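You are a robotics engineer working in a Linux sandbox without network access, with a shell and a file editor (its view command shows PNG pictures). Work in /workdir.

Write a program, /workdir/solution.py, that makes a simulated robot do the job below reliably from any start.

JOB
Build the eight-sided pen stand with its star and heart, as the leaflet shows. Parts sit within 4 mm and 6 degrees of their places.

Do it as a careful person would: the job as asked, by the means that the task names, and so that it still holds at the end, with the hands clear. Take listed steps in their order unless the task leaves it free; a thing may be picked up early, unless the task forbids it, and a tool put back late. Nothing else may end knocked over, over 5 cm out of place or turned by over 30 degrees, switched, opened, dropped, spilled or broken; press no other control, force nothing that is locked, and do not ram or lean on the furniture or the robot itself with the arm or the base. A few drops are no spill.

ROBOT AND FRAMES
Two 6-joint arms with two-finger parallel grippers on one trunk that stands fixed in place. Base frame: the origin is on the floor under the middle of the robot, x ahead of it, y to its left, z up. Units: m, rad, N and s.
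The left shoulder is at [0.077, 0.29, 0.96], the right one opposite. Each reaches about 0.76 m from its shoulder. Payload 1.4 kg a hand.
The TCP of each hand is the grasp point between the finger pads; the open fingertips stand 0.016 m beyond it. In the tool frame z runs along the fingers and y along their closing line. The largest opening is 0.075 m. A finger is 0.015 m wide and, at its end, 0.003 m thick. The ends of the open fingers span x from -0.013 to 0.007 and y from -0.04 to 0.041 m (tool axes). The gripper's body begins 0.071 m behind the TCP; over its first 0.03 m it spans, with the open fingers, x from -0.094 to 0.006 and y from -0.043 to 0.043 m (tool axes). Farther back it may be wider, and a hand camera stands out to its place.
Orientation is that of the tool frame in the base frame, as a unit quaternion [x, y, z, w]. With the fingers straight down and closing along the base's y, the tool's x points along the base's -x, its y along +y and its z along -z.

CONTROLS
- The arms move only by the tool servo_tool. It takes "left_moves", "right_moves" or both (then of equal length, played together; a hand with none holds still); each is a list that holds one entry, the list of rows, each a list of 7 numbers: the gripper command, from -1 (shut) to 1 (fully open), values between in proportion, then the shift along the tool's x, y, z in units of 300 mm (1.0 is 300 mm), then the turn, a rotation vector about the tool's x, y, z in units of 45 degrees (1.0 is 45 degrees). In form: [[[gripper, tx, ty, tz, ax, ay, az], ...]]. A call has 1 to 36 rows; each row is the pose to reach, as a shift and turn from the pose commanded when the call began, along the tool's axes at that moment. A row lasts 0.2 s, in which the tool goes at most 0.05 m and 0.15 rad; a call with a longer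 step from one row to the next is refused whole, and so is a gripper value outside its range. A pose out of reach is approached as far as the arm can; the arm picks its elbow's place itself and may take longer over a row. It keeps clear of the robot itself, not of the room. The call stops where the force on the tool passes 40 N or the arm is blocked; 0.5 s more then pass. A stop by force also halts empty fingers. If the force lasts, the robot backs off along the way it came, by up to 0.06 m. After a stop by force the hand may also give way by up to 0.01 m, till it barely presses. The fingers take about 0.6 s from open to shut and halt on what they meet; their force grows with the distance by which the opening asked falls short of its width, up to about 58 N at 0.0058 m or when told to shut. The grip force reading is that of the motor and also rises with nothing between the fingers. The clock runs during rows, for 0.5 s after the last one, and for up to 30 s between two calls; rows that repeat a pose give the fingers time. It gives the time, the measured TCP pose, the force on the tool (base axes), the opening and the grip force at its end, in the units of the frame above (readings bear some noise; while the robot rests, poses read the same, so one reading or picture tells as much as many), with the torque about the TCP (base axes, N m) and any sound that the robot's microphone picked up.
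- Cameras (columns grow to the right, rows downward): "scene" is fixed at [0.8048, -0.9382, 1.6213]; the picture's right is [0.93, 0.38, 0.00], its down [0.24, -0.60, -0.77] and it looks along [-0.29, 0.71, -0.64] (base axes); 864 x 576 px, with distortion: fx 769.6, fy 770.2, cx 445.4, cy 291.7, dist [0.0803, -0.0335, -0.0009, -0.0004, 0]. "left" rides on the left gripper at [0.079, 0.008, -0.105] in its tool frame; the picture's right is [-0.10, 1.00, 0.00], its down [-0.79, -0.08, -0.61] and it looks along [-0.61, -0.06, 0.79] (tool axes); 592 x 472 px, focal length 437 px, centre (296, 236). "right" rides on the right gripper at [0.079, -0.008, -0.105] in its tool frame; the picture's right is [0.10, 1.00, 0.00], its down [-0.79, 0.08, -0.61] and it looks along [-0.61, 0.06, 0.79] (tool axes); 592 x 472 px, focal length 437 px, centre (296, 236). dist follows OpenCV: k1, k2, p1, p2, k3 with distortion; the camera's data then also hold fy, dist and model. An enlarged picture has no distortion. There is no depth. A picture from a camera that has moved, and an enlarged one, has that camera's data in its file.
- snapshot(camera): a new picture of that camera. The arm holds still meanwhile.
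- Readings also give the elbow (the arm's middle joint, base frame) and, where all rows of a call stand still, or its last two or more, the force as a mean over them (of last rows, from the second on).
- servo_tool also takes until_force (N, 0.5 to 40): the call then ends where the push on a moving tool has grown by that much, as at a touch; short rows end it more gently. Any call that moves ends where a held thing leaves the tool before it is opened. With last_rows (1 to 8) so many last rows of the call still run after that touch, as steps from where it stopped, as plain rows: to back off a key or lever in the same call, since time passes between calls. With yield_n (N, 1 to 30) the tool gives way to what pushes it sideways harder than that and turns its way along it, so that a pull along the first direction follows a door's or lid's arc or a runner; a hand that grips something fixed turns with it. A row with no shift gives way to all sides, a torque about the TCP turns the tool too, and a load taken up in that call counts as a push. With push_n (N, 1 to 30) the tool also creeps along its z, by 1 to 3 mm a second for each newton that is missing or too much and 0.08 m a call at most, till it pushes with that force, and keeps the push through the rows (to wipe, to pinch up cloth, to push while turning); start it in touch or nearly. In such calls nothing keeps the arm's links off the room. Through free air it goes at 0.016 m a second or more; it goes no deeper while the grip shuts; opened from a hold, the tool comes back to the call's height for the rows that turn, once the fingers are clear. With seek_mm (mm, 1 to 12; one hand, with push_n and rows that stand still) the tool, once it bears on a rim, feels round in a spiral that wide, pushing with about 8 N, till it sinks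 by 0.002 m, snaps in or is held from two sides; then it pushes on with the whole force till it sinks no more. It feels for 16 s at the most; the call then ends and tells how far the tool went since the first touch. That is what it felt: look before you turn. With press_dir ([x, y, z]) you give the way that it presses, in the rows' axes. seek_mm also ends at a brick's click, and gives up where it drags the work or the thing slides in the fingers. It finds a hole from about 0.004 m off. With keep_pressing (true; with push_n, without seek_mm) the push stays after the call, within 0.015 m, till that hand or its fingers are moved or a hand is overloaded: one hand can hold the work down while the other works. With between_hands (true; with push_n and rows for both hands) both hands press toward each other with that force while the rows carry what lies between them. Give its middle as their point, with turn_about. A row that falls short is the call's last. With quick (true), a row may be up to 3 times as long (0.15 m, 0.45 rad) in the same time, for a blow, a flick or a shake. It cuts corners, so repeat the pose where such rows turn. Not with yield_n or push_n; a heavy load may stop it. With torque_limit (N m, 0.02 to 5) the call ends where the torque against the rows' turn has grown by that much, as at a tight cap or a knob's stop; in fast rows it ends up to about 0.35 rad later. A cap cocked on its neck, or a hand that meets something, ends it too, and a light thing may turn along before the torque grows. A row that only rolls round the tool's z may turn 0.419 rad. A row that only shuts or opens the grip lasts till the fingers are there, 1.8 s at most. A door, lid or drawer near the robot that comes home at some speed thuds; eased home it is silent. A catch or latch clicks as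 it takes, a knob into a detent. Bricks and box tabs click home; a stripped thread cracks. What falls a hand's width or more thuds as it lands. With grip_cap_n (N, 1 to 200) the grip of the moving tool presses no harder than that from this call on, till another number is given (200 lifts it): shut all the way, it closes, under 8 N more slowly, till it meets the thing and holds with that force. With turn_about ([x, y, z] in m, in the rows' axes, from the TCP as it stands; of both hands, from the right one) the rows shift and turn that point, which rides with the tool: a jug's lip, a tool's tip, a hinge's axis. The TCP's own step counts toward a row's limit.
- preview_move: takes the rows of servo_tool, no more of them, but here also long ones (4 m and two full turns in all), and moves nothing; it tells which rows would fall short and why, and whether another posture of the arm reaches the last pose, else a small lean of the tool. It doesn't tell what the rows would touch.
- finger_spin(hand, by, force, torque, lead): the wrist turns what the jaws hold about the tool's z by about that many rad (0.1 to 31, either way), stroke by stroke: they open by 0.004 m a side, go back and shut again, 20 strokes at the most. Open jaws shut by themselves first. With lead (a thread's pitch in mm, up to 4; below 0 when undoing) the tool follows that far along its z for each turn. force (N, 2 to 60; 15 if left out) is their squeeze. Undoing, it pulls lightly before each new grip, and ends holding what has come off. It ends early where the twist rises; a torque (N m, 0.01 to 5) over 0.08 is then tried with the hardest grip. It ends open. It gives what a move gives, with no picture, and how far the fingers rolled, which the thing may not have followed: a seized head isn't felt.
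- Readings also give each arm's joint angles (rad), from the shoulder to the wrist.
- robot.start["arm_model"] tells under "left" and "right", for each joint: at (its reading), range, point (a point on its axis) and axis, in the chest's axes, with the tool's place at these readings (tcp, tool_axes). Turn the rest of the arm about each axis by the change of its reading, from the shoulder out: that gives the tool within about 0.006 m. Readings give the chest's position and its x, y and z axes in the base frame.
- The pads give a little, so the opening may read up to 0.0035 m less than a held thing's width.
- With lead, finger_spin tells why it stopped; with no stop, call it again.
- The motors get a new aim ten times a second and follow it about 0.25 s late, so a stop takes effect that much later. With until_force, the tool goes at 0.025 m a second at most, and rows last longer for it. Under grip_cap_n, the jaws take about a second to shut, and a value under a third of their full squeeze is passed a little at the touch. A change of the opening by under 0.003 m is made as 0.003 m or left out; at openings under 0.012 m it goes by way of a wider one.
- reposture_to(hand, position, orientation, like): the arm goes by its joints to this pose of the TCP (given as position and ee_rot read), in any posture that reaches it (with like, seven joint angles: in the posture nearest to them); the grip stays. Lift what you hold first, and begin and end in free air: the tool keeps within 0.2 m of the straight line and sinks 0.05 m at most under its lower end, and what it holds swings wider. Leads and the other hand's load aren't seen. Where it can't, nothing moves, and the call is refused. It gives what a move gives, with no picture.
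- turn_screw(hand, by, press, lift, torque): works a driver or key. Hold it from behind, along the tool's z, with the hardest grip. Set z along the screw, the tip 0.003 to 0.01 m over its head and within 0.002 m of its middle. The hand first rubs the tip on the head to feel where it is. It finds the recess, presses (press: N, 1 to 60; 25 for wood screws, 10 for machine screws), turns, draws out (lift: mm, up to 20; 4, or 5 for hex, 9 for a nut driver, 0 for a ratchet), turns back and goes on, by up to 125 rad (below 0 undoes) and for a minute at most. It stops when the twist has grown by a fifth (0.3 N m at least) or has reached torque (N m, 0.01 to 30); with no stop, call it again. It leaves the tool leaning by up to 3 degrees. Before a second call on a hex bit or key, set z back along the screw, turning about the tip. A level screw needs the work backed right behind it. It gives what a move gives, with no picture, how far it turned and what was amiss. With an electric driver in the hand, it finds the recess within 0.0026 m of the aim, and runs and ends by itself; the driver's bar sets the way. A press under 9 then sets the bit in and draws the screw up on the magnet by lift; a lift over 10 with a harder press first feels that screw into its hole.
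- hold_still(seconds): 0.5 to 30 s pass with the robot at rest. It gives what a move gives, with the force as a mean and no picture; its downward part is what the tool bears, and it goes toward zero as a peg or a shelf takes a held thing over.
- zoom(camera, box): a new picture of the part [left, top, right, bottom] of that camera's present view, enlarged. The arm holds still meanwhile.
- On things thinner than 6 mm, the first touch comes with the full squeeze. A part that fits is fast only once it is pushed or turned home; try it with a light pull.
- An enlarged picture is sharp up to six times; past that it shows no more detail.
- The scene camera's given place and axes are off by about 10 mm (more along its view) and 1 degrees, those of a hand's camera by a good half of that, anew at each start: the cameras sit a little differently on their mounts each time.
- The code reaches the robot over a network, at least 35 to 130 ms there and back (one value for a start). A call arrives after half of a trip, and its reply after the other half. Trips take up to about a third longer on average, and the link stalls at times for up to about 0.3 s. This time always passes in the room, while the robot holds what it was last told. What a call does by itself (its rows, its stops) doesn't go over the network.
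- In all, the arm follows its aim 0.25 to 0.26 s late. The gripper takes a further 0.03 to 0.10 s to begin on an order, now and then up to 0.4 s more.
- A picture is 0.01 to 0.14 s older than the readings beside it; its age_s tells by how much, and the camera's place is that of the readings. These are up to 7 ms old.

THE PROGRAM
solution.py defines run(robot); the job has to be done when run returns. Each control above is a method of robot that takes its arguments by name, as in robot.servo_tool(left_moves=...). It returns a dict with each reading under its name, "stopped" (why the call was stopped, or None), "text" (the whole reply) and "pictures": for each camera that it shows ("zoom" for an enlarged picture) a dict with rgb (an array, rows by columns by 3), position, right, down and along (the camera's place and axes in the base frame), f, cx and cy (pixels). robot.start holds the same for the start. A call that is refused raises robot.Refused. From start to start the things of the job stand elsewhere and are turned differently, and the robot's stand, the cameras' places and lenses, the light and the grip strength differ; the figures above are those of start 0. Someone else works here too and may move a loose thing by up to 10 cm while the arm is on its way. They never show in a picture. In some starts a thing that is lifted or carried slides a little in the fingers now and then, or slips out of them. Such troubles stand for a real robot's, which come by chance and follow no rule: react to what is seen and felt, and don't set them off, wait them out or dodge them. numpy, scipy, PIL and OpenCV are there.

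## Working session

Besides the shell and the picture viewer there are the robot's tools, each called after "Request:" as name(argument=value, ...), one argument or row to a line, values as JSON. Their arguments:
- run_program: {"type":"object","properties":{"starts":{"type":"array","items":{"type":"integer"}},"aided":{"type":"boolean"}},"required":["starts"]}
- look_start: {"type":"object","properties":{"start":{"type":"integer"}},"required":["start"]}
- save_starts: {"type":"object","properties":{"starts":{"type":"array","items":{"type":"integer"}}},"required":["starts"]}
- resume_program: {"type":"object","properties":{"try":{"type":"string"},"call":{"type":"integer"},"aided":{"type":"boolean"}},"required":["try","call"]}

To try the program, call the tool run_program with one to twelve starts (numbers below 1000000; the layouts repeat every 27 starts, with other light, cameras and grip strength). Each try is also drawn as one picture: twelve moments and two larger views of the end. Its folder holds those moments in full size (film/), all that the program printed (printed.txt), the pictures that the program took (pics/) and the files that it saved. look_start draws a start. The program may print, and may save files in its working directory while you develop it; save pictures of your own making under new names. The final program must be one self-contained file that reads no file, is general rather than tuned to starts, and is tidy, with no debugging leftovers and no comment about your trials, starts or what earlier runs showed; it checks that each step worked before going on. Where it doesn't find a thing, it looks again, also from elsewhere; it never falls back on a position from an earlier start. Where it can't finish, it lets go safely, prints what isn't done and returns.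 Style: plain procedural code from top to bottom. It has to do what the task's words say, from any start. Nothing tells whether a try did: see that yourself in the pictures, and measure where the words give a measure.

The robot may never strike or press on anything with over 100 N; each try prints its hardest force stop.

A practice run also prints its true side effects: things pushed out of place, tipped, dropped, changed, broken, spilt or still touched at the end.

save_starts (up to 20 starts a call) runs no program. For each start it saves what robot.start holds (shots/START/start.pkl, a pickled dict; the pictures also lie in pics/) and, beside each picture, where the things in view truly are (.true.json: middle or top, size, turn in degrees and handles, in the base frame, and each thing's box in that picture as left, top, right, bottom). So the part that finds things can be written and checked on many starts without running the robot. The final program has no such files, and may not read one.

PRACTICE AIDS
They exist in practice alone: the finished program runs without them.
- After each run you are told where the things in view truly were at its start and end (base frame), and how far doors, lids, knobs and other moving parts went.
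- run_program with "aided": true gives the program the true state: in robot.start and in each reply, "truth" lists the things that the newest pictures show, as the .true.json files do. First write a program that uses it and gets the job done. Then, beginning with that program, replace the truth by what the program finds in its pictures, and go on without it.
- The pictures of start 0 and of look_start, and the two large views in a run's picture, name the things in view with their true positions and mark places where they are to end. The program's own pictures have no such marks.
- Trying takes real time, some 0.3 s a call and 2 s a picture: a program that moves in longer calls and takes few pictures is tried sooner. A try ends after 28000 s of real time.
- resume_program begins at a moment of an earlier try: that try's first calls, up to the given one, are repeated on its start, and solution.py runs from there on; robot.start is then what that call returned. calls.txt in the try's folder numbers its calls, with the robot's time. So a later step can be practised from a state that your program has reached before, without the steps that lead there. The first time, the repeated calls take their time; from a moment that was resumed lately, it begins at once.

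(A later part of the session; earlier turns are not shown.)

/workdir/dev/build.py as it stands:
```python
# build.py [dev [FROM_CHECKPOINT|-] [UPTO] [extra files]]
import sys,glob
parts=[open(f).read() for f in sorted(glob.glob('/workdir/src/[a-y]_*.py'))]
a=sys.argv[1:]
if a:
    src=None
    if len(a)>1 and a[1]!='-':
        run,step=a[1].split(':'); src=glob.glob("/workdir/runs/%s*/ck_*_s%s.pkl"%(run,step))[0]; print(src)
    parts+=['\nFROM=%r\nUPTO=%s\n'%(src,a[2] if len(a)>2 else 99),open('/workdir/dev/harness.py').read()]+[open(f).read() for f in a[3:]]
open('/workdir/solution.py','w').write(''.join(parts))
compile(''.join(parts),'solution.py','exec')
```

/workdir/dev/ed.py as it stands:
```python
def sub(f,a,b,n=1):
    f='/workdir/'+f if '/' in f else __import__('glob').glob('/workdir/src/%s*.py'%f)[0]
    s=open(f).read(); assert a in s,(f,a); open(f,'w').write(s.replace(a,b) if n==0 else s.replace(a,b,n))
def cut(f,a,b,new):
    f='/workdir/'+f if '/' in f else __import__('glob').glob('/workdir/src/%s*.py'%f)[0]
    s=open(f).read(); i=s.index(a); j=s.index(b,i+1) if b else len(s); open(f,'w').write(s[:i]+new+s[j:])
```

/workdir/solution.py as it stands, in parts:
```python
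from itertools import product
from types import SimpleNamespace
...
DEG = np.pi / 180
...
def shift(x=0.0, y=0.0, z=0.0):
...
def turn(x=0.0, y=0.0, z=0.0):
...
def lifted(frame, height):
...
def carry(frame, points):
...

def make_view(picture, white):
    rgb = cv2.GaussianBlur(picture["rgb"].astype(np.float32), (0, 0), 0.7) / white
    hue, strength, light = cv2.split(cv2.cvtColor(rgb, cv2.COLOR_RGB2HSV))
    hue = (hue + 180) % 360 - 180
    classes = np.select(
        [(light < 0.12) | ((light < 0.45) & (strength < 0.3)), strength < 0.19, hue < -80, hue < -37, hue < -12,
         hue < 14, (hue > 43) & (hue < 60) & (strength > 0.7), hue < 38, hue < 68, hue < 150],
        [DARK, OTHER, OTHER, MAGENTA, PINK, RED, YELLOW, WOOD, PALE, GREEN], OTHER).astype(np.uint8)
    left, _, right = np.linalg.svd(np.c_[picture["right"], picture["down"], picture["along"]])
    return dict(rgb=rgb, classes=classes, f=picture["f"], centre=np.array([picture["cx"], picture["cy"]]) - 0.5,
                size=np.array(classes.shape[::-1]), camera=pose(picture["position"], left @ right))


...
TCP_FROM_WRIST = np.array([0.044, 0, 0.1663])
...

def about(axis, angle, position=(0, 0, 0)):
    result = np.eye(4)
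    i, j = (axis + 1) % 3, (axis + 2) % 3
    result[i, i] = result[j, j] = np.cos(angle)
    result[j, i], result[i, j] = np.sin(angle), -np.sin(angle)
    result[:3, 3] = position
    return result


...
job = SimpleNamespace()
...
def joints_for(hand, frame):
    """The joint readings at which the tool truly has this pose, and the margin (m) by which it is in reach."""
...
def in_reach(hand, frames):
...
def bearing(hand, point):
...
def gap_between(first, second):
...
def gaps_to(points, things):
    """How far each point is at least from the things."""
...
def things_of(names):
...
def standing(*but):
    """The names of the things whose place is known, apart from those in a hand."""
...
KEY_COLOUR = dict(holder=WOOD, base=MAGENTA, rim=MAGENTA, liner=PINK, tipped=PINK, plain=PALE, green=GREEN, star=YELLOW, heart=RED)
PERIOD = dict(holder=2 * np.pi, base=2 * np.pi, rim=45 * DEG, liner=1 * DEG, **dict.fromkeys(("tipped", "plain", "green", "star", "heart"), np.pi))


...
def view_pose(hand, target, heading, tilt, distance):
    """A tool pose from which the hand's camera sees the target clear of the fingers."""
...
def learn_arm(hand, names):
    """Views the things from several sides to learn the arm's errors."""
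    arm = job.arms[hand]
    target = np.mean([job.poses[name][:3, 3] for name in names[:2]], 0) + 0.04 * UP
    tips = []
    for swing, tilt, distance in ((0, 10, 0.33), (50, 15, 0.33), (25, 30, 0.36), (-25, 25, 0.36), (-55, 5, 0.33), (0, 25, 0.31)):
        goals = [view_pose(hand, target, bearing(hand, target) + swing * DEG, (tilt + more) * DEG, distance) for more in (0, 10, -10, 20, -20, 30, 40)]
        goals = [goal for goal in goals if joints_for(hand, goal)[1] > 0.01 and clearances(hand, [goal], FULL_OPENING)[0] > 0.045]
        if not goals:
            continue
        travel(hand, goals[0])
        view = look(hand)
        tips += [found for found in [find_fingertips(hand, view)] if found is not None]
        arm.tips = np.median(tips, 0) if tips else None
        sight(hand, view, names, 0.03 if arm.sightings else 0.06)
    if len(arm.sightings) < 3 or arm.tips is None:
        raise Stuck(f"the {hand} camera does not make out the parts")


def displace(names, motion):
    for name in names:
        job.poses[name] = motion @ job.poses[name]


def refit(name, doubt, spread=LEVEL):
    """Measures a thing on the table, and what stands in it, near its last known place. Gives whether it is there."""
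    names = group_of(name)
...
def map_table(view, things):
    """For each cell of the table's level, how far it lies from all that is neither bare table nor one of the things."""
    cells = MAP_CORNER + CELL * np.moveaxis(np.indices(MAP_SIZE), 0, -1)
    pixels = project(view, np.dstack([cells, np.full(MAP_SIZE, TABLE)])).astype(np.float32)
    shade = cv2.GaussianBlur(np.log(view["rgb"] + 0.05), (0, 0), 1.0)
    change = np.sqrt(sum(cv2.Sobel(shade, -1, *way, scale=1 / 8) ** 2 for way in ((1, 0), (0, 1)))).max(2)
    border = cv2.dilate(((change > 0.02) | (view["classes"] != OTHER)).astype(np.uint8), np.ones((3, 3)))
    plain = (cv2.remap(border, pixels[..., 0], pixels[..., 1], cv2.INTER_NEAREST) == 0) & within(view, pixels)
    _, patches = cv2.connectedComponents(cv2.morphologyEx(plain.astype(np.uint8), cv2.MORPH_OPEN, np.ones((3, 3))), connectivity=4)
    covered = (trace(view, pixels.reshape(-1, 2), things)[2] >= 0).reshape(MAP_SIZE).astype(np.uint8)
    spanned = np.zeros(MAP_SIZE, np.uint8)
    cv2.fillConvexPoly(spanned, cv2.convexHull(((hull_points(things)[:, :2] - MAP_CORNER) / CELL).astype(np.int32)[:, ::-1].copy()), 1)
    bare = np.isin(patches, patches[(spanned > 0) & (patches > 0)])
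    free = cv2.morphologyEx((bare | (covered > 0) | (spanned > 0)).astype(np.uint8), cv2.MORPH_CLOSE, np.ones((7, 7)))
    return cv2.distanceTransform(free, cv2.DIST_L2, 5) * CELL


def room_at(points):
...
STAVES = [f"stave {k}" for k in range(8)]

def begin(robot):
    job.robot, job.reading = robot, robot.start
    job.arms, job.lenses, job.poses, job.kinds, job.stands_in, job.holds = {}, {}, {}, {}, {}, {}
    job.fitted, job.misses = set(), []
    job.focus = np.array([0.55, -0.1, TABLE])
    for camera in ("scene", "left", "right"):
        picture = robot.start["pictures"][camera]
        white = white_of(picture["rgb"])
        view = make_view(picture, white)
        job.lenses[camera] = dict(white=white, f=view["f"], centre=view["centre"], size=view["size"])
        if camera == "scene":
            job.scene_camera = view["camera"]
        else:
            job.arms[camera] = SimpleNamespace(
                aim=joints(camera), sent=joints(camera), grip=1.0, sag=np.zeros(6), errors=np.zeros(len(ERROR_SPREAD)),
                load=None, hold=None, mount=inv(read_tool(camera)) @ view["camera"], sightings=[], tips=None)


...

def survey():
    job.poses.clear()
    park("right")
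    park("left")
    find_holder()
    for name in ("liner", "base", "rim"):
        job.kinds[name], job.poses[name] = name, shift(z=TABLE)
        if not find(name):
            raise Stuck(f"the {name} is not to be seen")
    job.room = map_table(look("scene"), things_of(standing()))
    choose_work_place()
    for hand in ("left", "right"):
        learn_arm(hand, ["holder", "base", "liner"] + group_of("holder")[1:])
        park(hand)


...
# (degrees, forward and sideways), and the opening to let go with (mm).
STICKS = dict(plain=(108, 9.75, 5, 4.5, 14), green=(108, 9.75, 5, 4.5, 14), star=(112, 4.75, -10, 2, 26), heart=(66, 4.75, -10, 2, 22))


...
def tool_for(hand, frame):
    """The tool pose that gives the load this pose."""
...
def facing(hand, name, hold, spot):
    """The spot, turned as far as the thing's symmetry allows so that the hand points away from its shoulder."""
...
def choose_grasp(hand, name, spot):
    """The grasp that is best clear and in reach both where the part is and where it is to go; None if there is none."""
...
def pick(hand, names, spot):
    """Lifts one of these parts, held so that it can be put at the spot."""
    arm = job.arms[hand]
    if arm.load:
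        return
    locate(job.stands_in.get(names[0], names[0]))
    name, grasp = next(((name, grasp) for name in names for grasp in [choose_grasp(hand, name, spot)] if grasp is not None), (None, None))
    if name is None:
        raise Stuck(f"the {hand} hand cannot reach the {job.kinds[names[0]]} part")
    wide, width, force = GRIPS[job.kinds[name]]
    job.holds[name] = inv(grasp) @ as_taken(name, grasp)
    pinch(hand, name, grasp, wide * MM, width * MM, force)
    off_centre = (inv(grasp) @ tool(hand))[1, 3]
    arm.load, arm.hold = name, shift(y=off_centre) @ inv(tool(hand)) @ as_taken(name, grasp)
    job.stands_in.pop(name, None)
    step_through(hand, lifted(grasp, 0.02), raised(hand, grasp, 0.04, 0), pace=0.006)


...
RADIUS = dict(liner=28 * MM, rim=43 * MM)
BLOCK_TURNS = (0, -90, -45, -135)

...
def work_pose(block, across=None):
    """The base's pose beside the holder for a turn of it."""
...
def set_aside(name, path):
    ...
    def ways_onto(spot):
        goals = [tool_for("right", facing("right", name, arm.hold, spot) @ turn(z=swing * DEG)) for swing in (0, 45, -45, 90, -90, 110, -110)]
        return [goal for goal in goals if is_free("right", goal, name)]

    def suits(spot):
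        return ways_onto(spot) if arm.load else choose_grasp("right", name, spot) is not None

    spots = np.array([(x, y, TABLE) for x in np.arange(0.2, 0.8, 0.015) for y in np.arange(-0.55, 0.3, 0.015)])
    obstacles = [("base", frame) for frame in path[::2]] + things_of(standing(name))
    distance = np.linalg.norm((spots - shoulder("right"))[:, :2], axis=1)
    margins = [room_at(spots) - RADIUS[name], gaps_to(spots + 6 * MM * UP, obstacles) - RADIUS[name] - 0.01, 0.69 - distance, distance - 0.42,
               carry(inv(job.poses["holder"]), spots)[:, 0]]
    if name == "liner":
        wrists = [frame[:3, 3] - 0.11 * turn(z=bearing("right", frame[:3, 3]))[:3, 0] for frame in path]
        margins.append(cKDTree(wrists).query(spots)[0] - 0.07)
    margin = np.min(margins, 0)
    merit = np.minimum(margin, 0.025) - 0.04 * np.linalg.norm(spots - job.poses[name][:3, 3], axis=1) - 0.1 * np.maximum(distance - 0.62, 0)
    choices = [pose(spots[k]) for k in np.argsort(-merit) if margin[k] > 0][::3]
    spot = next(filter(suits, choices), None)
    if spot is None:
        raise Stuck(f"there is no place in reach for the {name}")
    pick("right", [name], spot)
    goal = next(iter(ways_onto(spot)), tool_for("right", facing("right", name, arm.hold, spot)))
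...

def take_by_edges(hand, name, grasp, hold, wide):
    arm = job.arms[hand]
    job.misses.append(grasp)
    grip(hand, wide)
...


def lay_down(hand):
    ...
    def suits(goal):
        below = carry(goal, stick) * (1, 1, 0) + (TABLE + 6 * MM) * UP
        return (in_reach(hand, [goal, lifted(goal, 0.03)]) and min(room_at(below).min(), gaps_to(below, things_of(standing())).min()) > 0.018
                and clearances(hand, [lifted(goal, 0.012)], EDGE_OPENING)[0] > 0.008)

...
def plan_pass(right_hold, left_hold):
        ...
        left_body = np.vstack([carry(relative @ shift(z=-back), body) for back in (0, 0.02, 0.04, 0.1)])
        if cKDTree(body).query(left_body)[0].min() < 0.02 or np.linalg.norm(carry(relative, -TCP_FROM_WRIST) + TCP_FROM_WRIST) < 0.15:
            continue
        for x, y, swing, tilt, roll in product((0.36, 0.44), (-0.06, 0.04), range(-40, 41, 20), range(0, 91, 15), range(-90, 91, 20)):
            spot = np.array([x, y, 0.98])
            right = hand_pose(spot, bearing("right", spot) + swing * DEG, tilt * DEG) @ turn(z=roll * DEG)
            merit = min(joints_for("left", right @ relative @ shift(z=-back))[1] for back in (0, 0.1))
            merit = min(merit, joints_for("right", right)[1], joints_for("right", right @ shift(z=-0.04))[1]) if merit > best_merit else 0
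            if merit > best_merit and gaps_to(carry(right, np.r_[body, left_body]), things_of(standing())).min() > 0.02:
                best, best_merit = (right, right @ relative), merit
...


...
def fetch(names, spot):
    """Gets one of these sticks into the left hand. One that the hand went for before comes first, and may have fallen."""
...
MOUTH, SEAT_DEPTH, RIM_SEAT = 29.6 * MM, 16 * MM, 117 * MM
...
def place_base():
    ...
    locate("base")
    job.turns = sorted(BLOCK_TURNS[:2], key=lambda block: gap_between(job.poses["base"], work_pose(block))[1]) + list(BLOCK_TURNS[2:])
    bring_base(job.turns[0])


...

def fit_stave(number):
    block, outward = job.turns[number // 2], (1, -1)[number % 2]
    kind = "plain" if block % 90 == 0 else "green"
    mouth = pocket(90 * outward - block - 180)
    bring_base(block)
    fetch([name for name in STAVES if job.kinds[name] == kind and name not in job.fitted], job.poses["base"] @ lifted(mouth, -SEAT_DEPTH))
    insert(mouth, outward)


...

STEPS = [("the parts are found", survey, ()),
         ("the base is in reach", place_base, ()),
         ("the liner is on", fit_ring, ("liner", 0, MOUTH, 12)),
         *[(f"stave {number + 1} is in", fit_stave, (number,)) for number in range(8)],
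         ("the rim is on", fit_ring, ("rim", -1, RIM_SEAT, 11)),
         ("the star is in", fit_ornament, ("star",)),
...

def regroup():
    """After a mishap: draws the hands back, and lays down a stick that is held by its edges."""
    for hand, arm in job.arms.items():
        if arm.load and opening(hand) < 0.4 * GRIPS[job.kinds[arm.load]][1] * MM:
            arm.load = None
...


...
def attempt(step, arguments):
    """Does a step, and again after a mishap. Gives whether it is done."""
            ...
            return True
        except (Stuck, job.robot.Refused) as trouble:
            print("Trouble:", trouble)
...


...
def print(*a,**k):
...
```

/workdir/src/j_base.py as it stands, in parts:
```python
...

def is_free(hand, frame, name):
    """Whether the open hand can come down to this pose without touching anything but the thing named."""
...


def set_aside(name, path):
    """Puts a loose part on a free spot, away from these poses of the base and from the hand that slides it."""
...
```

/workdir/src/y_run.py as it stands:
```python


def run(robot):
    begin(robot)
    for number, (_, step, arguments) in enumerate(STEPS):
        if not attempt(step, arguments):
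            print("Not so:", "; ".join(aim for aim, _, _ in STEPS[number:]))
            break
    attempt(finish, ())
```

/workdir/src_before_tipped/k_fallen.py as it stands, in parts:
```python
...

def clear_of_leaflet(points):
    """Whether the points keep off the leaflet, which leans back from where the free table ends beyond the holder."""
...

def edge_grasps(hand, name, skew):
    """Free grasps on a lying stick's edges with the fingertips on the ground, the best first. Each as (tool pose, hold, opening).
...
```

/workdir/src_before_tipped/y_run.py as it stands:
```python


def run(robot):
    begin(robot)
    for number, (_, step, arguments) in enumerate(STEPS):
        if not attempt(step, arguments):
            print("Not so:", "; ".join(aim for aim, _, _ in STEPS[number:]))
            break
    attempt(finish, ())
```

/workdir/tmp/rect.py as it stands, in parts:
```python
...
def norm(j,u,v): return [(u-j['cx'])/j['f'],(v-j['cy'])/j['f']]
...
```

```bash
cd /workdir && cat > tmp/e.py <<'E'
exec(open('dev/ed.py').read())
import re
sub('a_','from itertools import product','''"""Builds the eight-sided pen stand: liner, four plain staves, four green staves, rim, star and heart.

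The parts are found by matching their shapes with the pictures. The right hand slides and turns the base and fits the
liner and the rim; the left hand sets the staves, the star and the heart. The job begins at run(), at the end of the file.
"""

from itertools import product''')
# move the two tests of free space to their section
k=open('src/k_fallen.py').read(); i=k.index('def clear_of_leaflet'); j=k.index('def edge_grasps'); leaf=k[i:j]; open('src/k_fallen.py','w').write(k[:i]+k[j:])
s=open('src/j_base.py').read(); i=s.index('def is_free'); j=s.index('def set_aside'); free=s[i:j]; open('src/j_base.py','w').write(s[:i]+s[j:])
open('src/g_room.py','a').write('\n\n'+leaf+free.rstrip()+'\n')
cut('m_','STEPS = [','\n\n\ndef regroup','''STEPS = [("find the parts", survey, ()),
         ("bring the base into reach", place_base, ()),
         ("put on the liner", fit_ring, ("liner", 0, MOUTH, 12)),
         *[(f"set stave {number + 1}", fit_stave, (number,)) for number in range(8)],
         ("put on the rim", fit_ring, ("rim", -1, RIM_SEAT, 11)),
         ("set the star", fit_ornament, ("star",)),
         ("set the heart", fit_ornament, ("heart",))]''')
sub('m_','except (Stuck, job.robot.Refused) as','except (Stuck, job.robot.Refused, ValueError) as')
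open('src/y_run.py','w').write('''

def run(robot):
    begin(robot)
    left_over = list(STEPS)
    while left_over and attempt(*left_over[0][1:]):
        left_over.pop(0)
    if not attempt(finish, ()):
        left_over.append(("draw the hands clear",))
    print("Not done: " + "; ".join(step[0] for step in left_over) if left_over else "The pen stand is built.")
''')
E
python3 tmp/e.py && python3 dev/build.py && awk 'length>132{print FILENAME":"FNR": "length}' src/*.py | sed 's/src\///' | tr '\n' ' '; python3 - <<'E'
import ast,re
s=open('/workdir/solution.py').read(); t=ast.parse(s)
names=[n.name for n in t.body if isinstance(n,(ast.FunctionDef,ast.ClassDef))]+[x.id for n in t.body if isinstance(n,ast.Assign) for tt in n.targets for x in ast.walk(tt) if isinstance(x,ast.Name)]
print('\nunused:',[n for n in names if len(re.findall(r'\b'+n+r'\b',s))<2], 'dups',{n for n in names if names.count(n)>1})
print('no doc:',[n.name for n in t.body if isinstance(n,ast.FunctionDef) and not ast.get_docstring(n) and n.end_lineno-n.lineno>4])
E
```

```text
g_look.py:9: 147 g_look.py:94: 151 g_room.py:20: 135 i_handle.py:10: 135 i_handle.py:111: 138 j_base.py:80: 142 j_base.py:89: 142 j_base.py:95: 140 k_fallen.py:109: 141 k_fallen.py:127: 134 k_fallen.py:129: 134 k_fallen.py:133: 138 m_build.py:174: 134 m_build.py:197: 138 
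unused: [] dups {'YELLOW', 'EITHER', 'PALE', 'RED', 'GREEN', 'MAGENTA', 'SHOWS_AS', 'STRIPED', 'WOOD', 'PINK'}
no doc: ['star_shape', 'make_view', 'about', 'begin', 'survey', 'take_by_edges', 'fit_stave', 'run']
```

```bash
cd /workdir && cat > tmp/e.py <<'E'
exec(open('dev/ed.py').read())
sub('g_look','''liner=1 * DEG, **dict''','''liner=1 * DEG,
              **dict''')
sub('g_look','''        goals = [view_pose(hand, target, bearing(hand, target) + swing * DEG, (tilt + more) * DEG, distance) for more''','''        goals = [view_pose(hand, target, bearing(hand, target) + swing * DEG, (tilt + more) * DEG, distance)
                 for more''')
sub('g_room','''    _, patches = cv2.connectedComponents(cv2.morphologyEx(plain.astype(np.uint8), cv2.MORPH_OPEN, np.ones((3, 3))), connectivity=4)
''','''    plain = cv2.morphologyEx(plain.astype(np.uint8), cv2.MORPH_OPEN, np.ones((3, 3)))
    _, patches = cv2.connectedComponents(plain, connectivity=4)
''')
sub('i_','''green=(108, 9.75, 5, 4.5, 14), star''','''green=(108, 9.75, 5, 4.5, 14),
              star''')
sub('i_','''    name, grasp = next(((name, grasp) for name in names for grasp in [choose_grasp(hand, name, spot)] if grasp is not None), (None, None))
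    if name is None:
''','''    for name in names:
        grasp = choose_grasp(hand, name, spot)
        if grasp is not None:
            break
    else:
''')
sub('j_','''        goals = [tool_for("right", facing("right", name, arm.hold, spot) @ turn(z=swing * DEG)) for swing in''','''        ahead = facing("right", name, arm.hold, spot)
        goals = [tool_for("right", ahead @ turn(z=swing * DEG)) for swing in''')
sub('j_',''' - 0.01, 0.69 - distance, distance - 0.42,
               carry''',''' - 0.01,
               0.69 - distance, distance - 0.42, carry''')
sub('j_','''    merit = np.minimum(margin, 0.025) - 0.04 * np.linalg.norm(spots - job.poses[name][:3, 3], axis=1) - 0.1 * np.maximum(distance - 0.62, 0)
''','''    way = np.linalg.norm(spots - job.poses[name][:3, 3], axis=1)
    merit = np.minimum(margin, 0.025) - 0.04 * way - 0.1 * np.maximum(distance - 0.62, 0)
''')
sub('k_','''        return (in_reach(hand, [goal, lifted(goal, 0.03)]) and min(room_at(below).min(), gaps_to(below, things_of(standing())).min()) > 0.018
''','''        room = min(room_at(below).min(), gaps_to(below, things_of(standing())).min())
        return (in_reach(hand, [goal, lifted(goal, 0.03)]) and room > 0.018
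''')
sub('k_','''        if cKDTree(body).query(left_body)[0].min() < 0.02 or np.linalg.norm(carry(relative, -TCP_FROM_WRIST) + TCP_FROM_WRIST) < 0.15:
''','''        between_wrists = np.linalg.norm(carry(relative, -TCP_FROM_WRIST) + TCP_FROM_WRIST)
        if cKDTree(body).query(left_body)[0].min() < 0.02 or between_wrists < 0.15:
''')
sub('k_','''range(-40, 41, 20), range(0, 91, 15), range(-90, 91, 20)):''','''range(-40, 41, 20),
                                               range(0, 91, 15), range(-90, 91, 20)):''')
sub('k_','''            merit = min(merit, joints_for("right", right)[1], joints_for("right", right @ shift(z=-0.04))[1]) if merit > best_merit else 0
''','''            if merit > best_merit:
                merit = min(merit, joints_for("right", right)[1], joints_for("right", right @ shift(z=-0.04))[1])
''')
sub('m_','''    job.turns = sorted(BLOCK_TURNS[:2], key=lambda block: gap_between(job.poses["base"], work_pose(block))[1]) + list(BLOCK_TURNS[2:])
''','''    job.turns = sorted(PLAIN_TURNS, key=lambda block: gap_between(job.poses["base"], work_pose(block))[1]) + GREEN_TURNS
''')
sub('j_','BLOCK_TURNS = (0, -90, -45, -135)','PLAIN_TURNS, GREEN_TURNS = [0, -90], [-45, -135]')
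sub('m_','''def fit_stave(number):
''','''def fit_stave(number):
    """Turns the base so that the next pocket suits the left hand, and sets a stave of that pocket's colour in it."""
''')
sub('m_','"plain" if block % 90 == 0 else','"plain" if block in PLAIN_TURNS else')
sub('m_','''    fetch([name for name in STAVES if job.kinds[name] == kind and name not in job.fitted], job.poses["base"] @ lifted(mouth, -SEAT_DEPTH))
''','''    names = [name for name in STAVES if job.kinds[name] == kind and name not in job.fitted]
    fetch(names, job.poses["base"] @ lifted(mouth, -SEAT_DEPTH))
''')
sub('c_','''def make_view(picture, white):
''','''def make_view(picture, white):
    """Balances a picture's colours against white and sorts its pixels into colour classes."""
''')
sub('d_','''def about(axis, angle, position=(0, 0, 0)):
''','''def about(axis, angle, position=(0, 0, 0)):
    """A pose at a position, turned about the x (0), y (1) or z (2) axis."""
''')
sub('h_','''def begin(robot):
''','''def begin(robot):
    """Sets up what is known of the job: as yet only the cameras and the arms."""
''')
sub('h_','''def survey():
''','''def survey():
    """Finds all parts and the free part of the table, then learns each arm's errors."""
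''')
sub('k_','''def take_by_edges(hand, name, grasp, hold, wide):
''','''def take_by_edges(hand, name, grasp, hold, wide):
    """Comes down till the fingertips touch the ground beside a lying stick, shuts them and lifts it."""
''')
open('src/y_run.py','w').write('''

def run(robot):
    begin(robot)
    not_done = []
    for task, step, arguments in STEPS:
        if not_done or not attempt(step, arguments):
            not_done.append(task)
    if not attempt(finish, ()):
        not_done.append("draw the hands clear")
    print("Not done: " + "; ".join(not_done) if not_done else "The pen stand is built.")
''')
E
python3 tmp/e.py && grep -n BLOCK_TURNS -r src dev/*.py; python3 dev/build.py && wc -l solution.py && grep -n "open(\|pickle\|truth\|print(" solution.py; timeout 500 python3 dev/dry.py 0 4 9 15 | cut -c1-330
cat > tmp/judge.py <<'E'
# judge(text): reads a "truly, at the end" line from stdin, prints each part's offset from its place (mm, degrees)
import sys,re,numpy as np
for line in sys.stdin:
    T=[(n.strip(),np.array([float(x),float(y),float(z)]),float(a)) for n,x,y,z,a in re.findall(r'([a-z\- ]+?) middle \[([-\d.]+), ([-\d.]+), ([-\d.]+)\], turned ([-\d.]+)',line)]
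    if not T: continue
    b=[t for t in T if 'base' in t[0]][0]; c,s=np.cos(np.radians(b[2])),np.sin(np.radians(b[2])); out=[]
    for n,p,a in T:
        d=(p-b[1])*1000; q=np.array([c*d[0]+s*d[1]-26,-s*d[0]+c*d[1],d[2]]); ang=np.degrees(np.arctan2(q[1],q[0])); rel=a-b[2]
        if 'stave' in n and 'holder' not in n:
            o=45*('green' in n); k=round((ang-o)/90)*90+o; w=(31.5*np.cos(np.radians(k)),31.5*np.sin(np.radians(k)),51); e=(rel-k)%180-90
        elif 'liner' in n: w,e=(0,0,46),0
        elif 'rim' in n: w,e=(0,0,106),(rel+22.5)%45-22.5
        elif 'star' in n: w,e=(-78,24,62),(rel+90)%180-90
        elif 'heart' in n: w,e=(-78,-24,32),(rel+90)%180-90
        else: continue
        out.append((np.linalg.norm(q-w),abs(e),n))
    print(len(out),'parts; worst %.1f mm (%s), %.0f deg'%(max(out)[0],max(out)[2],max(o[1] for o in out)))
E
```

```text
1889 solution.py
1877:            print("Trouble:", trouble)
1889:    print("Not done: " + "; ".join(not_done) if not_done else "The pen stand is built.")
0 y40 base:35/61|line:45/0|s1:45/-11|s2:45/-16|s1:35/22e s4:45/-6|s7:45/-24|s2:35/-71e s0:45/-5|s3:45/-22|s1:35/70 s5:45/-12|s6:45/-19|rim:45/-24|star:35/-30|hear:70/-27 | [236, 2082] 6s
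4 y-30 base:60/61|line:70/0|s1:40/-16|s2:40/-22|s2:45/30e s4:40/-12|s7:45/-29|s2:45/-61e s0:40/-11|s3:40/-26|s7:45/-14 s1:45/30 s5:45/-18|s6:45/-24|rim:45/-16|star:35/-35|hear:70/-31 | [248, 2197] 6s
9 y-30 ASIDE line:45/0 base:50/0|line:45/0|s1:45/-7|s2:45/-13|s2:45/-59 s4:45/-2|s7:45/-20|s7:35/32e s0:45/-2|s3:45/-18|s2:45/-12 s4:45/36 s5:50/-8|s6:50/-14|rim:57/-13|star:35/-26|hear:70/-23 | [258, 2283] 7s
15 y-30 ASIDE rim:45/-1 base:50/-15|line:45/0|s1:45/-5|s2:45/-11|s2:35/-62 s4:45/0|s7:45/-18|s7:35/29e s0:45/0|s3:45/-16|s7:35/72 s5:50/-6|s6:50/-12|rim:45/-1|star:35/-24|hear:70/-21 | [248, 2201] 7s
```

```bash
cd /workdir && timeout 560 python3 dev/dry.py | awk '{printf "%s:%s%s%s ", $1, ($0~/STUCK/?"STUCK":"ok"), ($0~/LIMIT|LONG/?"!":""), ($0~/ASIDE/?"a":"")}'; python3 dev/build.py; cp solution.py final_v1.py; tail -32 solution.py
```

```text
0:ok 1:oka 2:ok 3:ok 4:ok 5:oka 6:oka 7:ok 8:ok 9:oka 10:ok 11:oka 12:oka 13:oka 14:ok 15:oka 16:oka 17:oka 18:ok 19:ok def finish():
    """Leaves both hands empty and clear."""
    regroup()
    for hand, arm in job.arms.items():
        if arm.load in RADIUS:
            set_aside(arm.load, [job.poses["base"]])
        elif arm.load:
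            lay_down(hand)


def attempt(step, arguments):
    """Does a step, and again after a mishap. Gives whether it is done."""
    for number in range(6):
        try:
            if number:
                regroup()
            step(*arguments)
            return True
        except (Stuck, job.robot.Refused, ValueError) as trouble:
            print("Trouble:", trouble)
    return False


def run(robot):
    begin(robot)
    not_done = []
    for task, step, arguments in STEPS:
        if not_done or not attempt(step, arguments):
            not_done.append(task)
    if not attempt(finish, ()):
        not_done.append("draw the hands clear")
    print("Not done: " + "; ".join(not_done) if not_done else "The pen stand is built.")
```

Request:
run_program(
  starts=[20,21,22,23,24,25,26],
)

```text
start 20: the program ran to its end; ended at 838 s after 519 calls; force stops 0; side effects: none; picture: runs/047_start20/film.png
truly, at the start (base frame, m): pen stand base middle [0.641, -0.149, 0.76], turned 122.0 degrees; card liner middle [0.78, -0.065, 0.776], turned -35.0 degrees; eight-sided rim middle [0.537, 0.017, 0.749], turned -92.0 degrees; card star middle [0.464, 0.203, 0.814], turned -46.0 degrees; card heart middle [0.505, 0.159, 0.784], turned -46.0 degrees; plain stave middle [0.331, 0.07, 0.803], turned -46.0 degrees; green stave middle [0.364, 0.102, 0.803], turned -46.0 degrees; plain stave middle [0.402, 0.063, 0.803], turned -46.0 degrees; green stave middle [0.369, 0.031, 0.803], turned -46.0 degrees; plain stave middle [0.435, 0.095, 0.803], turned -46.0 degrees; green stave middle [0.397, 0.134, 0.803], turned -46.0 degrees; plain stave middle [0.43, 0.166, 0.803], turned -46.0 degrees; green stave middle [0.468, 0.127, 0.803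], turned -46.0 degrees; stave holder middle [0.414, 0.113, 0.75], turned -46.0 degrees
truly, at the end (base frame, m): pen stand base middle [0.493, -0.004, 0.76], turned 16.0 degrees; card liner middle [0.518, 0.004, 0.806], turned -152.0 degrees; eight-sided rim middle [0.518, 0.003, 0.866], turned -118.0 degrees; card star middle [0.436, 0.005, 0.822], turned 16.0 degrees; card heart middle [0.45, -0.042, 0.792], turned 16.0 degrees; plain stave middle [0.547, 0.012, 0.811], turned -73.0 degrees; green stave middle [0.532, 0.03, 0.811], turned -28.0 degrees; plain stave middle [0.526, -0.026, 0.811], turned -164.0 degrees; green stave middle [0.544, -0.011, 0.811], turned -118.0 degrees; plain stave middle [0.509, 0.033, 0.811], turned -163.0 degrees; green stave middle [0.503, -0.023, 0.811], turned -28.0 degrees; plain stave middle [0.487, -0.005, 0.811], turned -74.0 degrees; green stave middle [0.491, 0.018, 0.811], turned -118.0 degrees; stave holder middle [0.412, 0.113, 0.75], turned -46.0 degrees
The pen stand is built.

start 21: the program ran to its end; ended at 934 s after 628 calls; force stops 0; side effects: none; picture: runs/047_start21/film.png
truly, at the start (base frame, m): pen stand base middle [0.538, -0.135, 0.76], turned -36.0 degrees; card liner middle [0.746, -0.149, 0.776], turned -54.0 degrees; eight-sided rim middle [0.668, -0.051, 0.749], turned -113.0 degrees; card star middle [0.51, 0.18, 0.814], turned -57.0 degrees; card heart middle [0.541, 0.129, 0.784], turned -57.0 degrees; plain stave middle [0.353, 0.075, 0.803], turned -57.0 degrees; green stave middle [0.392, 0.1, 0.803], turned -57.0 degrees; plain stave middle [0.421, 0.055, 0.803], turned -57.0 degrees; green stave middle [0.383, 0.029, 0.803], turned -57.0 degrees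; plain stave middle [0.46, 0.08, 0.803], turned -57.0 degrees; green stave middle [0.43, 0.125, 0.803], turned -57.0 degrees; plain stave middle [0.469, 0.15, 0.803], turned -57.0 degrees; green stave middle [0.498, 0.105, 0.803], turned -57.0 degrees; stave holder middle [0.443, 0.101, 0.75], turned -57.0 degrees; pen stand leaflet middle [0.728, 0.185, 0.873], turned -46.0 degrees
truly, at the end (base frame, m): pen stand base middle [0.492, -0.029, 0.76], turned 13.0 degrees; card liner middle [0.517, -0.024, 0.806], turned -76.0 degrees; eight-sided rim middle [0.519, -0.023, 0.866], turned -122.0 degrees; card star middle [0.436, -0.017, 0.822], turned 13.0 degrees; card heart middle [0.447, -0.065, 0.792], turned 12.0 degrees; plain stave middle [0.524, -0.054, 0.811], turned -166.0 degrees; green stave middle [0.534, 0.003, 0.811], turned -32.0 degrees; plain stave middle [0.548, -0.016, 0.811], turned -77.0 degrees; green stave middle [0.544, -0.041, 0.811], turned -122.0 degrees; plain stave middle [0.487, -0.03, 0.811], turned -78.0 degrees; green stave middle [0.501, -0.05, 0.811], turned -31.0 degrees; plain stave middle [0.511, 0.007, 0.811], turned -167.0 degrees; green stave middle [0.491, -0.008, 0.811], turned -122.0 degrees; stave holder middle [0.442, 0.102, 0.75], turned -57.0 degrees
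The pen stand is built.

start 22: the program ran to its end; ended at 1561 s after 1050 calls; force stops 0; side effects: none; picture: runs/047_start22/film.png
truly, at the start (base frame, m): pen stand base middle [0.627, -0.002, 0.76], turned -147.0 degrees; card liner middle [0.7, -0.202, 0.776], turned 149.0 degrees; eight-sided rim middle [0.492, -0.115, 0.749], turned 84.0 degrees; card star middle [0.501, 0.127, 0.814], turned -43.0 degrees; card heart middle [0.544, 0.085, 0.784], turned -43.0 degrees; plain stave middle [0.374, -0.013, 0.803], turned -43.0 degrees; green stave middle [0.406, 0.021, 0.803], turned -43.0 degrees; plain stave middle [0.445, -0.016, 0.803], turned -43.0 degrees; green stave middle [0.414, -0.05, 0.803], turned -43.0 degrees; plain stave middle [0.477, 0.017, 0.803], turned -43.0 degrees; green stave middle [0.437, 0.054, 0.803], turned -43.0 degrees; plain stave middle [0.469, 0.088, 0.803], turned -43.0 degrees; green stave middle [0.508, 0.051, 0.803], turned -43.0 degrees; stave holder middle [0.455, 0.034, 0.75], turned -43.0 degrees
truly, at the end (base frame, m): pen stand base middle [0.553, -0.073, 0.76], turned 14.0 degrees; card liner middle [0.578, -0.067, 0.806], turned 33.0 degrees; eight-sided rim middle [0.579, -0.066, 0.866], turned 59.0 degrees; card star middle [0.342, 0.067, 0.756], turned 27.0 degrees; card heart middle [0.543, 0.086, 0.784], turned -43.0 degrees; plain stave middle [0.608, -0.06, 0.811], turned -76.0 degrees; green stave middle [0.594, -0.041, 0.811], turned -31.0 degrees; plain stave middle [0.586, -0.097, 0.811], turned -166.0 degrees; green stave middle [0.604, -0.083, 0.811], turned -121.0 degrees; plain stave middle [0.571, -0.037, 0.811], turned -166.0 degrees; green stave middle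 [0.562, -0.094, 0.811], turned -30.0 degrees; plain stave middle [0.548, -0.075, 0.811], turned -76.0 degrees; green stave middle [0.551, -0.051, 0.811], turned -121.0 degrees; stave holder middle [0.454, 0.035, 0.75], turned -43.0 degrees
Trouble: the right hand missed the base
Trouble: the right hand missed the base
Trouble: the left arm was stopped: stopped in row 12 (left hand): the arm was blocked; the commanded pose is now the measured one
Trouble: the star part does not go into its hole
Trouble: the star part does not go into its hole
Trouble: the left arm was stopped: stopped in row 9 (left hand): the arm was blocked; the commanded pose is now the measured one
Trouble: the star part is not where the left hand should hold it
Trouble: the star part does not go into its hole
Not done: set the star; set the heart

start 23: the program ran to its end; ended at 968 s after 555 calls; force stops 0; side effects: none; picture: runs/047_start23/film.png
truly, at the start (base frame, m): pen stand base middle [0.585, -0.047, 0.76], turned -54.0 degrees; card liner middle [0.721, -0.135, 0.776], turned -68.0 degrees; eight-sided rim middle [0.593, -0.244, 0.749], turned -57.0 degrees; card star middle [0.474, 0.157, 0.814], turned -46.0 degrees; card heart middle [0.515, 0.113, 0.784], turned -46.0 degrees; plain stave middle [0.341, 0.023, 0.803], turned -46.0 degrees; green stave middle [0.374, 0.055, 0.803], turned -46.0 degrees; plain stave middle [0.412, 0.017, 0.803], turned -46.0 degrees; green stave middle [0.379, -0.016, 0.803], turned -46.0 degrees; plain stave middle [0.445, 0.049, 0.803], turned -46.0 degrees; green stave middle [0.407, 0.087, 0.803], turned -46.0 degrees; plain stave middle [0.44, 0.12, 0.803], turned -46.0 degrees; green stave middle [0.478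, 0.081, 0.803], turned -46.0 degrees; stave holder middle [0.424, 0.066, 0.75], turned -46.0 degrees; pen stand leaflet middle [0.712, 0.108, 0.873], turned -45.0 degrees
truly, at the end (base frame, m): pen stand base middle [0.484, -0.07, 0.76], turned 5.0 degrees; card liner middle [0.511, -0.067, 0.806], turned -96.0 degrees; eight-sided rim middle [0.511, -0.067, 0.866], turned -42.0 degrees; card star middle [0.43, -0.051, 0.822], turned 5.0 degrees; card heart middle [0.435, -0.098, 0.792], turned 5.0 degrees; plain stave middle [0.513, -0.098, 0.811], turned -175.0 degrees; green stave middle [0.53, -0.044, 0.811], turned -39.0 degrees; plain stave middle [0.542, -0.064, 0.811], turned -85.0 degrees; green stave middle [0.535, -0.087, 0.811], turned -130.0 degrees; plain stave middle [0.48, -0.07, 0.811], turned -85.0 degrees; green stave middle [0.491, -0.091, 0.811], turned -40.0 degrees; plain stave middle [0.508, -0.037, 0.811], turned -175.0 degrees; green stave middle [0.487, -0.048, 0.811], turned -129.0 degrees; stave holder middle [0.422, 0.069, 0.75], turned -46.0 degrees; pen stand leaflet middle [0.712, 0.108, 0.873], turned -45.0 degrees
Trouble: the right hand missed the plain
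Trouble: the right hand missed the plain
Trouble: the right hand missed the plain
The pen stand is built.

start 24: the program ran to its end; ended at 806 s after 483 calls; force stops 0; side effects: none; picture: runs/047_start24/film.png
truly, at the start (base frame, m): pen stand base middle [0.546, -0.04, 0.76], turned 47.0 degrees; card liner middle [0.723, -0.162, 0.776], turned -112.0 degrees; eight-sided rim middle [0.566, -0.19, 0.749], turned -59.0 degrees; card star middle [0.481, 0.17, 0.814], turned -44.0 degrees; card heart middle [0.523, 0.126, 0.784], turned -44.0 degrees; plain stave middle [0.351, 0.032, 0.803], turned -44.0 degrees; green stave middle [0.383, 0.065, 0.803], turned -44.0 degrees; plain stave middle [0.422, 0.027, 0.803], turned -44.0 degrees; green stave middle [0.39, -0.005, 0.803], turned -44.0 degrees; plain stave middle [0.454, 0.06, 0.803], turned -44.0 degrees; green stave middle [0.415, 0.098, 0.803], turned -44.0 degrees; plain stave middle [0.448, 0.131, 0.803], turned -44.0 degrees; green stave middle [0.486, 0.093, 0.803], turned -44.0 degrees; stave holder middle [0.433, 0.077, 0.75], turned -44.0 degrees
truly, at the end (base frame, m): pen stand base middle [0.516, -0.046, 0.76], turned 13.0 degrees; card liner middle [0.541, -0.041, 0.806], turned -133.0 degrees; eight-sided rim middle [0.543, -0.04, 0.866], turned -77.0 degrees; card star middle [0.46, -0.035, 0.822], turned 13.0 degrees; card heart middle [0.471, -0.082, 0.792], turned 13.0 degrees; plain stave middle [0.549, -0.071, 0.811], turned -167.0 degrees; green stave middle [0.557, -0.015, 0.811], turned -32.0 degrees; plain stave middle [0.572, -0.034, 0.811], turned -77.0 degrees; green stave middle [0.569, -0.057, 0.811], turned -122.0 degrees; plain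 stave middle [0.512, -0.048, 0.811], turned -77.0 degrees; green stave middle [0.526, -0.067, 0.811], turned -32.0 degrees; plain stave middle [0.535, -0.01, 0.811], turned -167.0 degrees; green stave middle [0.516, -0.025, 0.811], turned -122.0 degrees; stave holder middle [0.43, 0.079, 0.75], turned -44.0 degrees
The pen stand is built.

start 25: the program ran to its end; ended at 943 s after 606 calls; force stops 0; side effects: none; picture: runs/047_start25/film.png
truly, at the start (base frame, m): pen stand base middle [0.666, -0.037, 0.76], turned -48.0 degrees; card liner middle [0.501, -0.133, 0.776], turned -165.0 degrees; eight-sided rim middle [0.624, -0.206, 0.749], turned 3.0 degrees; card star middle [0.452, 0.189, 0.814], turned -31.0 degrees; card heart middle [0.502, 0.157, 0.784], turned -31.0 degrees; plain stave middle [0.358, 0.025, 0.803], turned -31.0 degrees; green stave middle [0.382, 0.065, 0.803], turned -31.0 degrees; plain stave middle [0.428, 0.037, 0.803], turned -31.0 degrees; green stave middle [0.405, -0.002, 0.803], turned -31.0 degrees; plain stave middle [0.452, 0.077, 0.803], turned -31.0 degrees; green stave middle [0.405, 0.104, 0.803], turned -31.0 degrees; plain stave middle [0.428, 0.144, 0.803], turned -31.0 degrees; green stave middle [0.475, 0.117, 0.803], turned -31.0 degrees; stave holder middle [0.427, 0.088, 0.75], turned -31.0 degrees; pen stand leaflet middle [0.717, 0.194, 0.873], turned -45.0 degrees
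truly, at the end (base frame, m): pen stand base middle [0.527, -0.032, 0.76], turned 15.0 degrees; card liner middle [0.553, -0.025, 0.806], turned 161.0 degrees; eight-sided rim middle [0.555, -0.026, 0.866], turned 23.0 degrees; card star middle [0.471, -0.025, 0.822], turned 15.0 degrees; card heart middle [0.484, -0.069, 0.792], turned 14.0 degrees; plain stave middle [0.561, -0.055, 0.811], turned -165.0 degrees; green stave middle [0.567, 0.002, 0.811], turned -31.0 degrees; plain stave middle [0.583, -0.017, 0.811], turned -75.0 degrees; green stave middle [0.58, -0.042, 0.811], turned -120.0 degrees; plain stave middle [0.524, -0.033, 0.811], turned -75.0 degrees; green stave middle [0.538, -0.052, 0.811], turned -31.0 degrees; plain stave middle [0.545, 0.004, 0.811], turned -165.0 degrees; green stave middle [0.527, -0.01, 0.811], turned -120.0 degrees; stave holder middle [0.425, 0.09, 0.75], turned -31.0 degrees
Trouble: the base is not where it was
The pen stand is built.

start 26: the program ran to its end; ended at 871 s after 547 calls; force stops 0; side effects: none; picture: runs/047_start26/film.png
truly, at the start (base frame, m): pen stand base middle [0.617, -0.052, 0.76], turned -48.0 degrees; card liner middle [0.62, -0.341, 0.776], turned 90.0 degrees; eight-sided rim middle [0.493, -0.133, 0.749], turned -75.0 degrees; card star middle [0.489, 0.114, 0.814], turned -40.0 degrees; card heart middle [0.534, 0.073, 0.784], turned -40.0 degrees; plain stave middle [0.37, -0.032, 0.803], turned -40.0 degrees; green stave middle [0.399, 0.003, 0.803], turned -40.0 degrees; plain stave middle [0.441, -0.032, 0.803], turned -40.0 degrees; green stave middle [0.411, -0.067, 0.803], turned -40.0 degrees; plain stave middle [0.47, 0.003, 0.803],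 turned -40.0 degrees; green stave middle [0.429, 0.038, 0.803], turned -40.0 degrees; plain stave middle [0.459, 0.073, 0.803], turned -40.0 degrees; green stave middle [0.5, 0.038, 0.803], turned -40.0 degrees; stave holder middle [0.448, 0.018, 0.75], turned -40.0 degrees; pen stand leaflet middle [0.733, 0.107, 0.873], turned -44.0 degrees
truly, at the end (base frame, m): pen stand base middle [0.522, -0.112, 0.76], turned 6.0 degrees; card liner middle [0.548, -0.11, 0.806], turned 75.0 degrees; eight-sided rim middle [0.548, -0.109, 0.866], turned -129.0 degrees; card star middle [0.469, -0.094, 0.822], turned 6.0 degrees; card heart middle [0.473, -0.141, 0.792], turned 6.0 degrees; plain stave middle [0.551, -0.141, 0.811], turned -173.0 degrees; green stave middle [0.567, -0.085, 0.811], turned -39.0 degrees; plain stave middle [0.58, -0.106, 0.811], turned -84.0 degrees; green stave middle [0.573, -0.129, 0.811], turned -128.0 degrees; plain stave middle [0.517, -0.113, 0.811], turned -84.0 degrees; green stave middle [0.529, -0.134, 0.811], turned -39.0 degrees; plain stave middle [0.545, -0.079, 0.811], turned -174.0 degrees; green stave middle [0.524, -0.091, 0.811], turned -129.0 degrees; stave holder middle [0.445, 0.02, 0.75], turned -41.0 degrees
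The pen stand is built.
```

View /workdir/runs/047_start22/film.png

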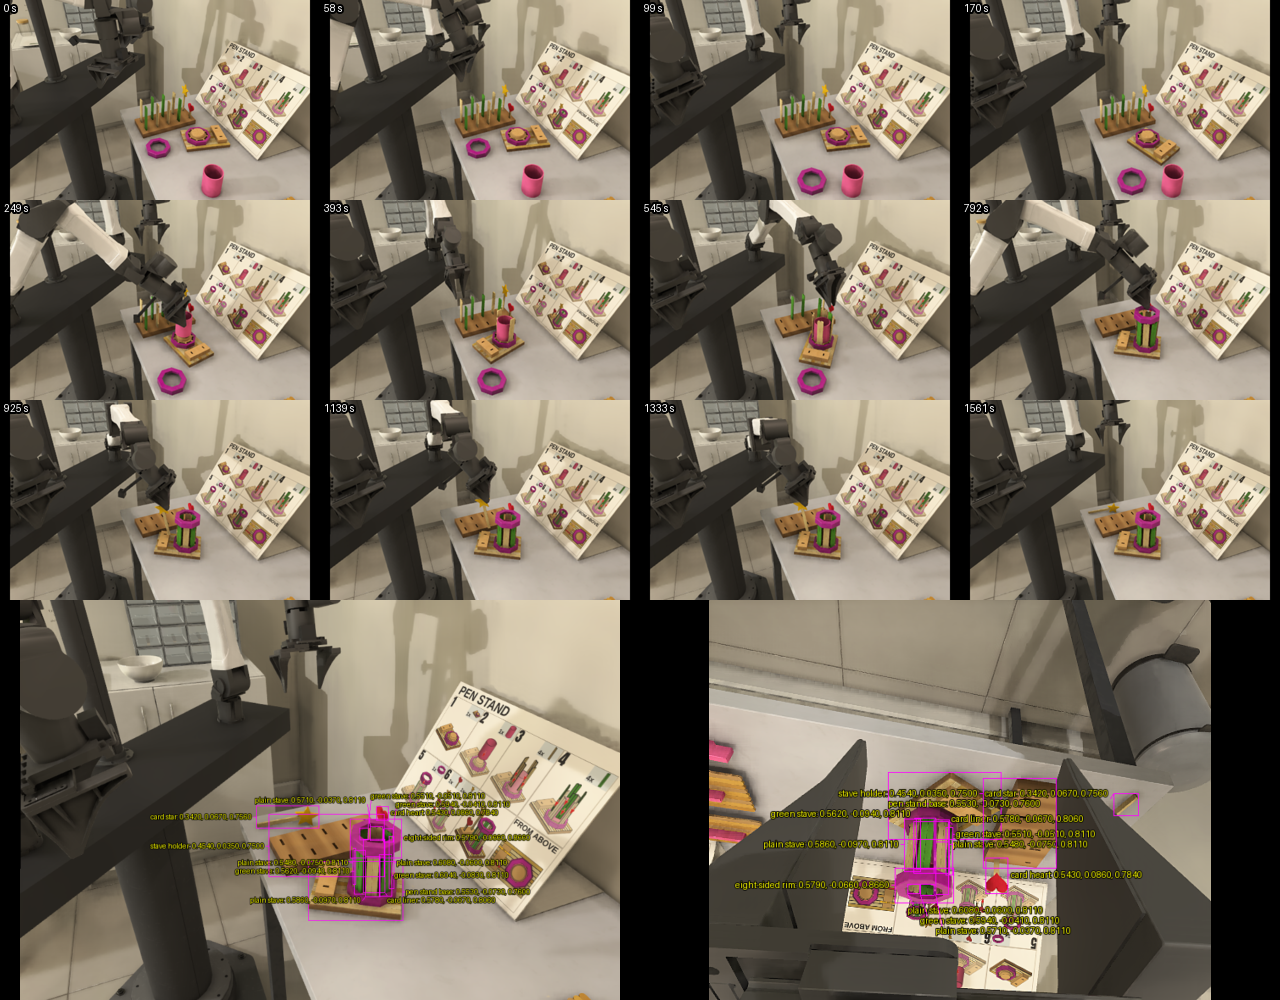

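```bash
cd /workdir && python3 dev/build.py dev; cat dev/pics.py; cat tmp/ins.py tmp/lg.sh
```

```text
# pics.py RUNDIR cols scale call|lo-hi ...   montage of the zoom pictures at these calls
import sys,glob,cv2
sys.path.insert(0,'/workdir/dev'); from mont import montage
def zooms(d):
    calls=[int(l.split()[0]) for l in open(d+'/calls.txt') if l.strip().endswith('zoom')]
    pics=sorted(glob.glob(d+'/pics/*_zoom.png'),key=lambda f:int(f.split('/')[-1].split('_')[0]))
    return dict(zip(calls[len(calls)-len(pics):],pics))
if __name__=='__main__':
    d=sys.argv[1] if '/' in sys.argv[1] else 'runs/'+sys.argv[1]; Z=zooms(d); want=[]
    for a in sys.argv[4:]:
        lo,hi=(map(int,a.split('-')) if '-' in a else (int(a),int(a))); want+=[c for c in Z if lo<=c<=hi]
    montage([cv2.imread(Z[c]) for c in want],int(sys.argv[2]),float(sys.argv[3]),labels=[str(c) for c in want])
import sys,re
run,lo,hi=sys.argv[1],int(sys.argv[2]),int(sys.argv[3])
out=[];last=None
for l in open('runs/%s/log.txt'%run):
    n=int(l.split()[0][1:]) if l.startswith('#') else -1
    if not lo<=n<=hi: continue
    if 'measure' in l:
        m=re.search(r'err \[([^\]]*)\] at \(([^|]*)\|',l); last=n
        out.append('\n#%d M at(%s) err(%s)'%(n,m.group(2).strip(),' '.join(m.group(1).split())) if m else '\n'+l.strip())
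    elif 'offset' in l and n!=last:
        last=n; a,b=re.findall(r'\[([^\]]*)\]',l); out.append(' >(%s F%s)'%(' '.join(a.split()),','.join('%.0f'%float(x) for x in b.split())))
    elif 'TROUBLE' in l or 'pinch' in l: out.append('\n'+l.strip()[:100])
t=''.join(out).split('\n')
print('\n'.join(x for x in t if '>' in x or ' M ' not in x))
#!/bin/bash
# lg.sh RUN lo hi
awk -F'[# ]' -v lo=$2 -v hi=$3 '$2>=lo && $2<=hi' runs/$1/log.txt | cut -c1-${4:-190}
```

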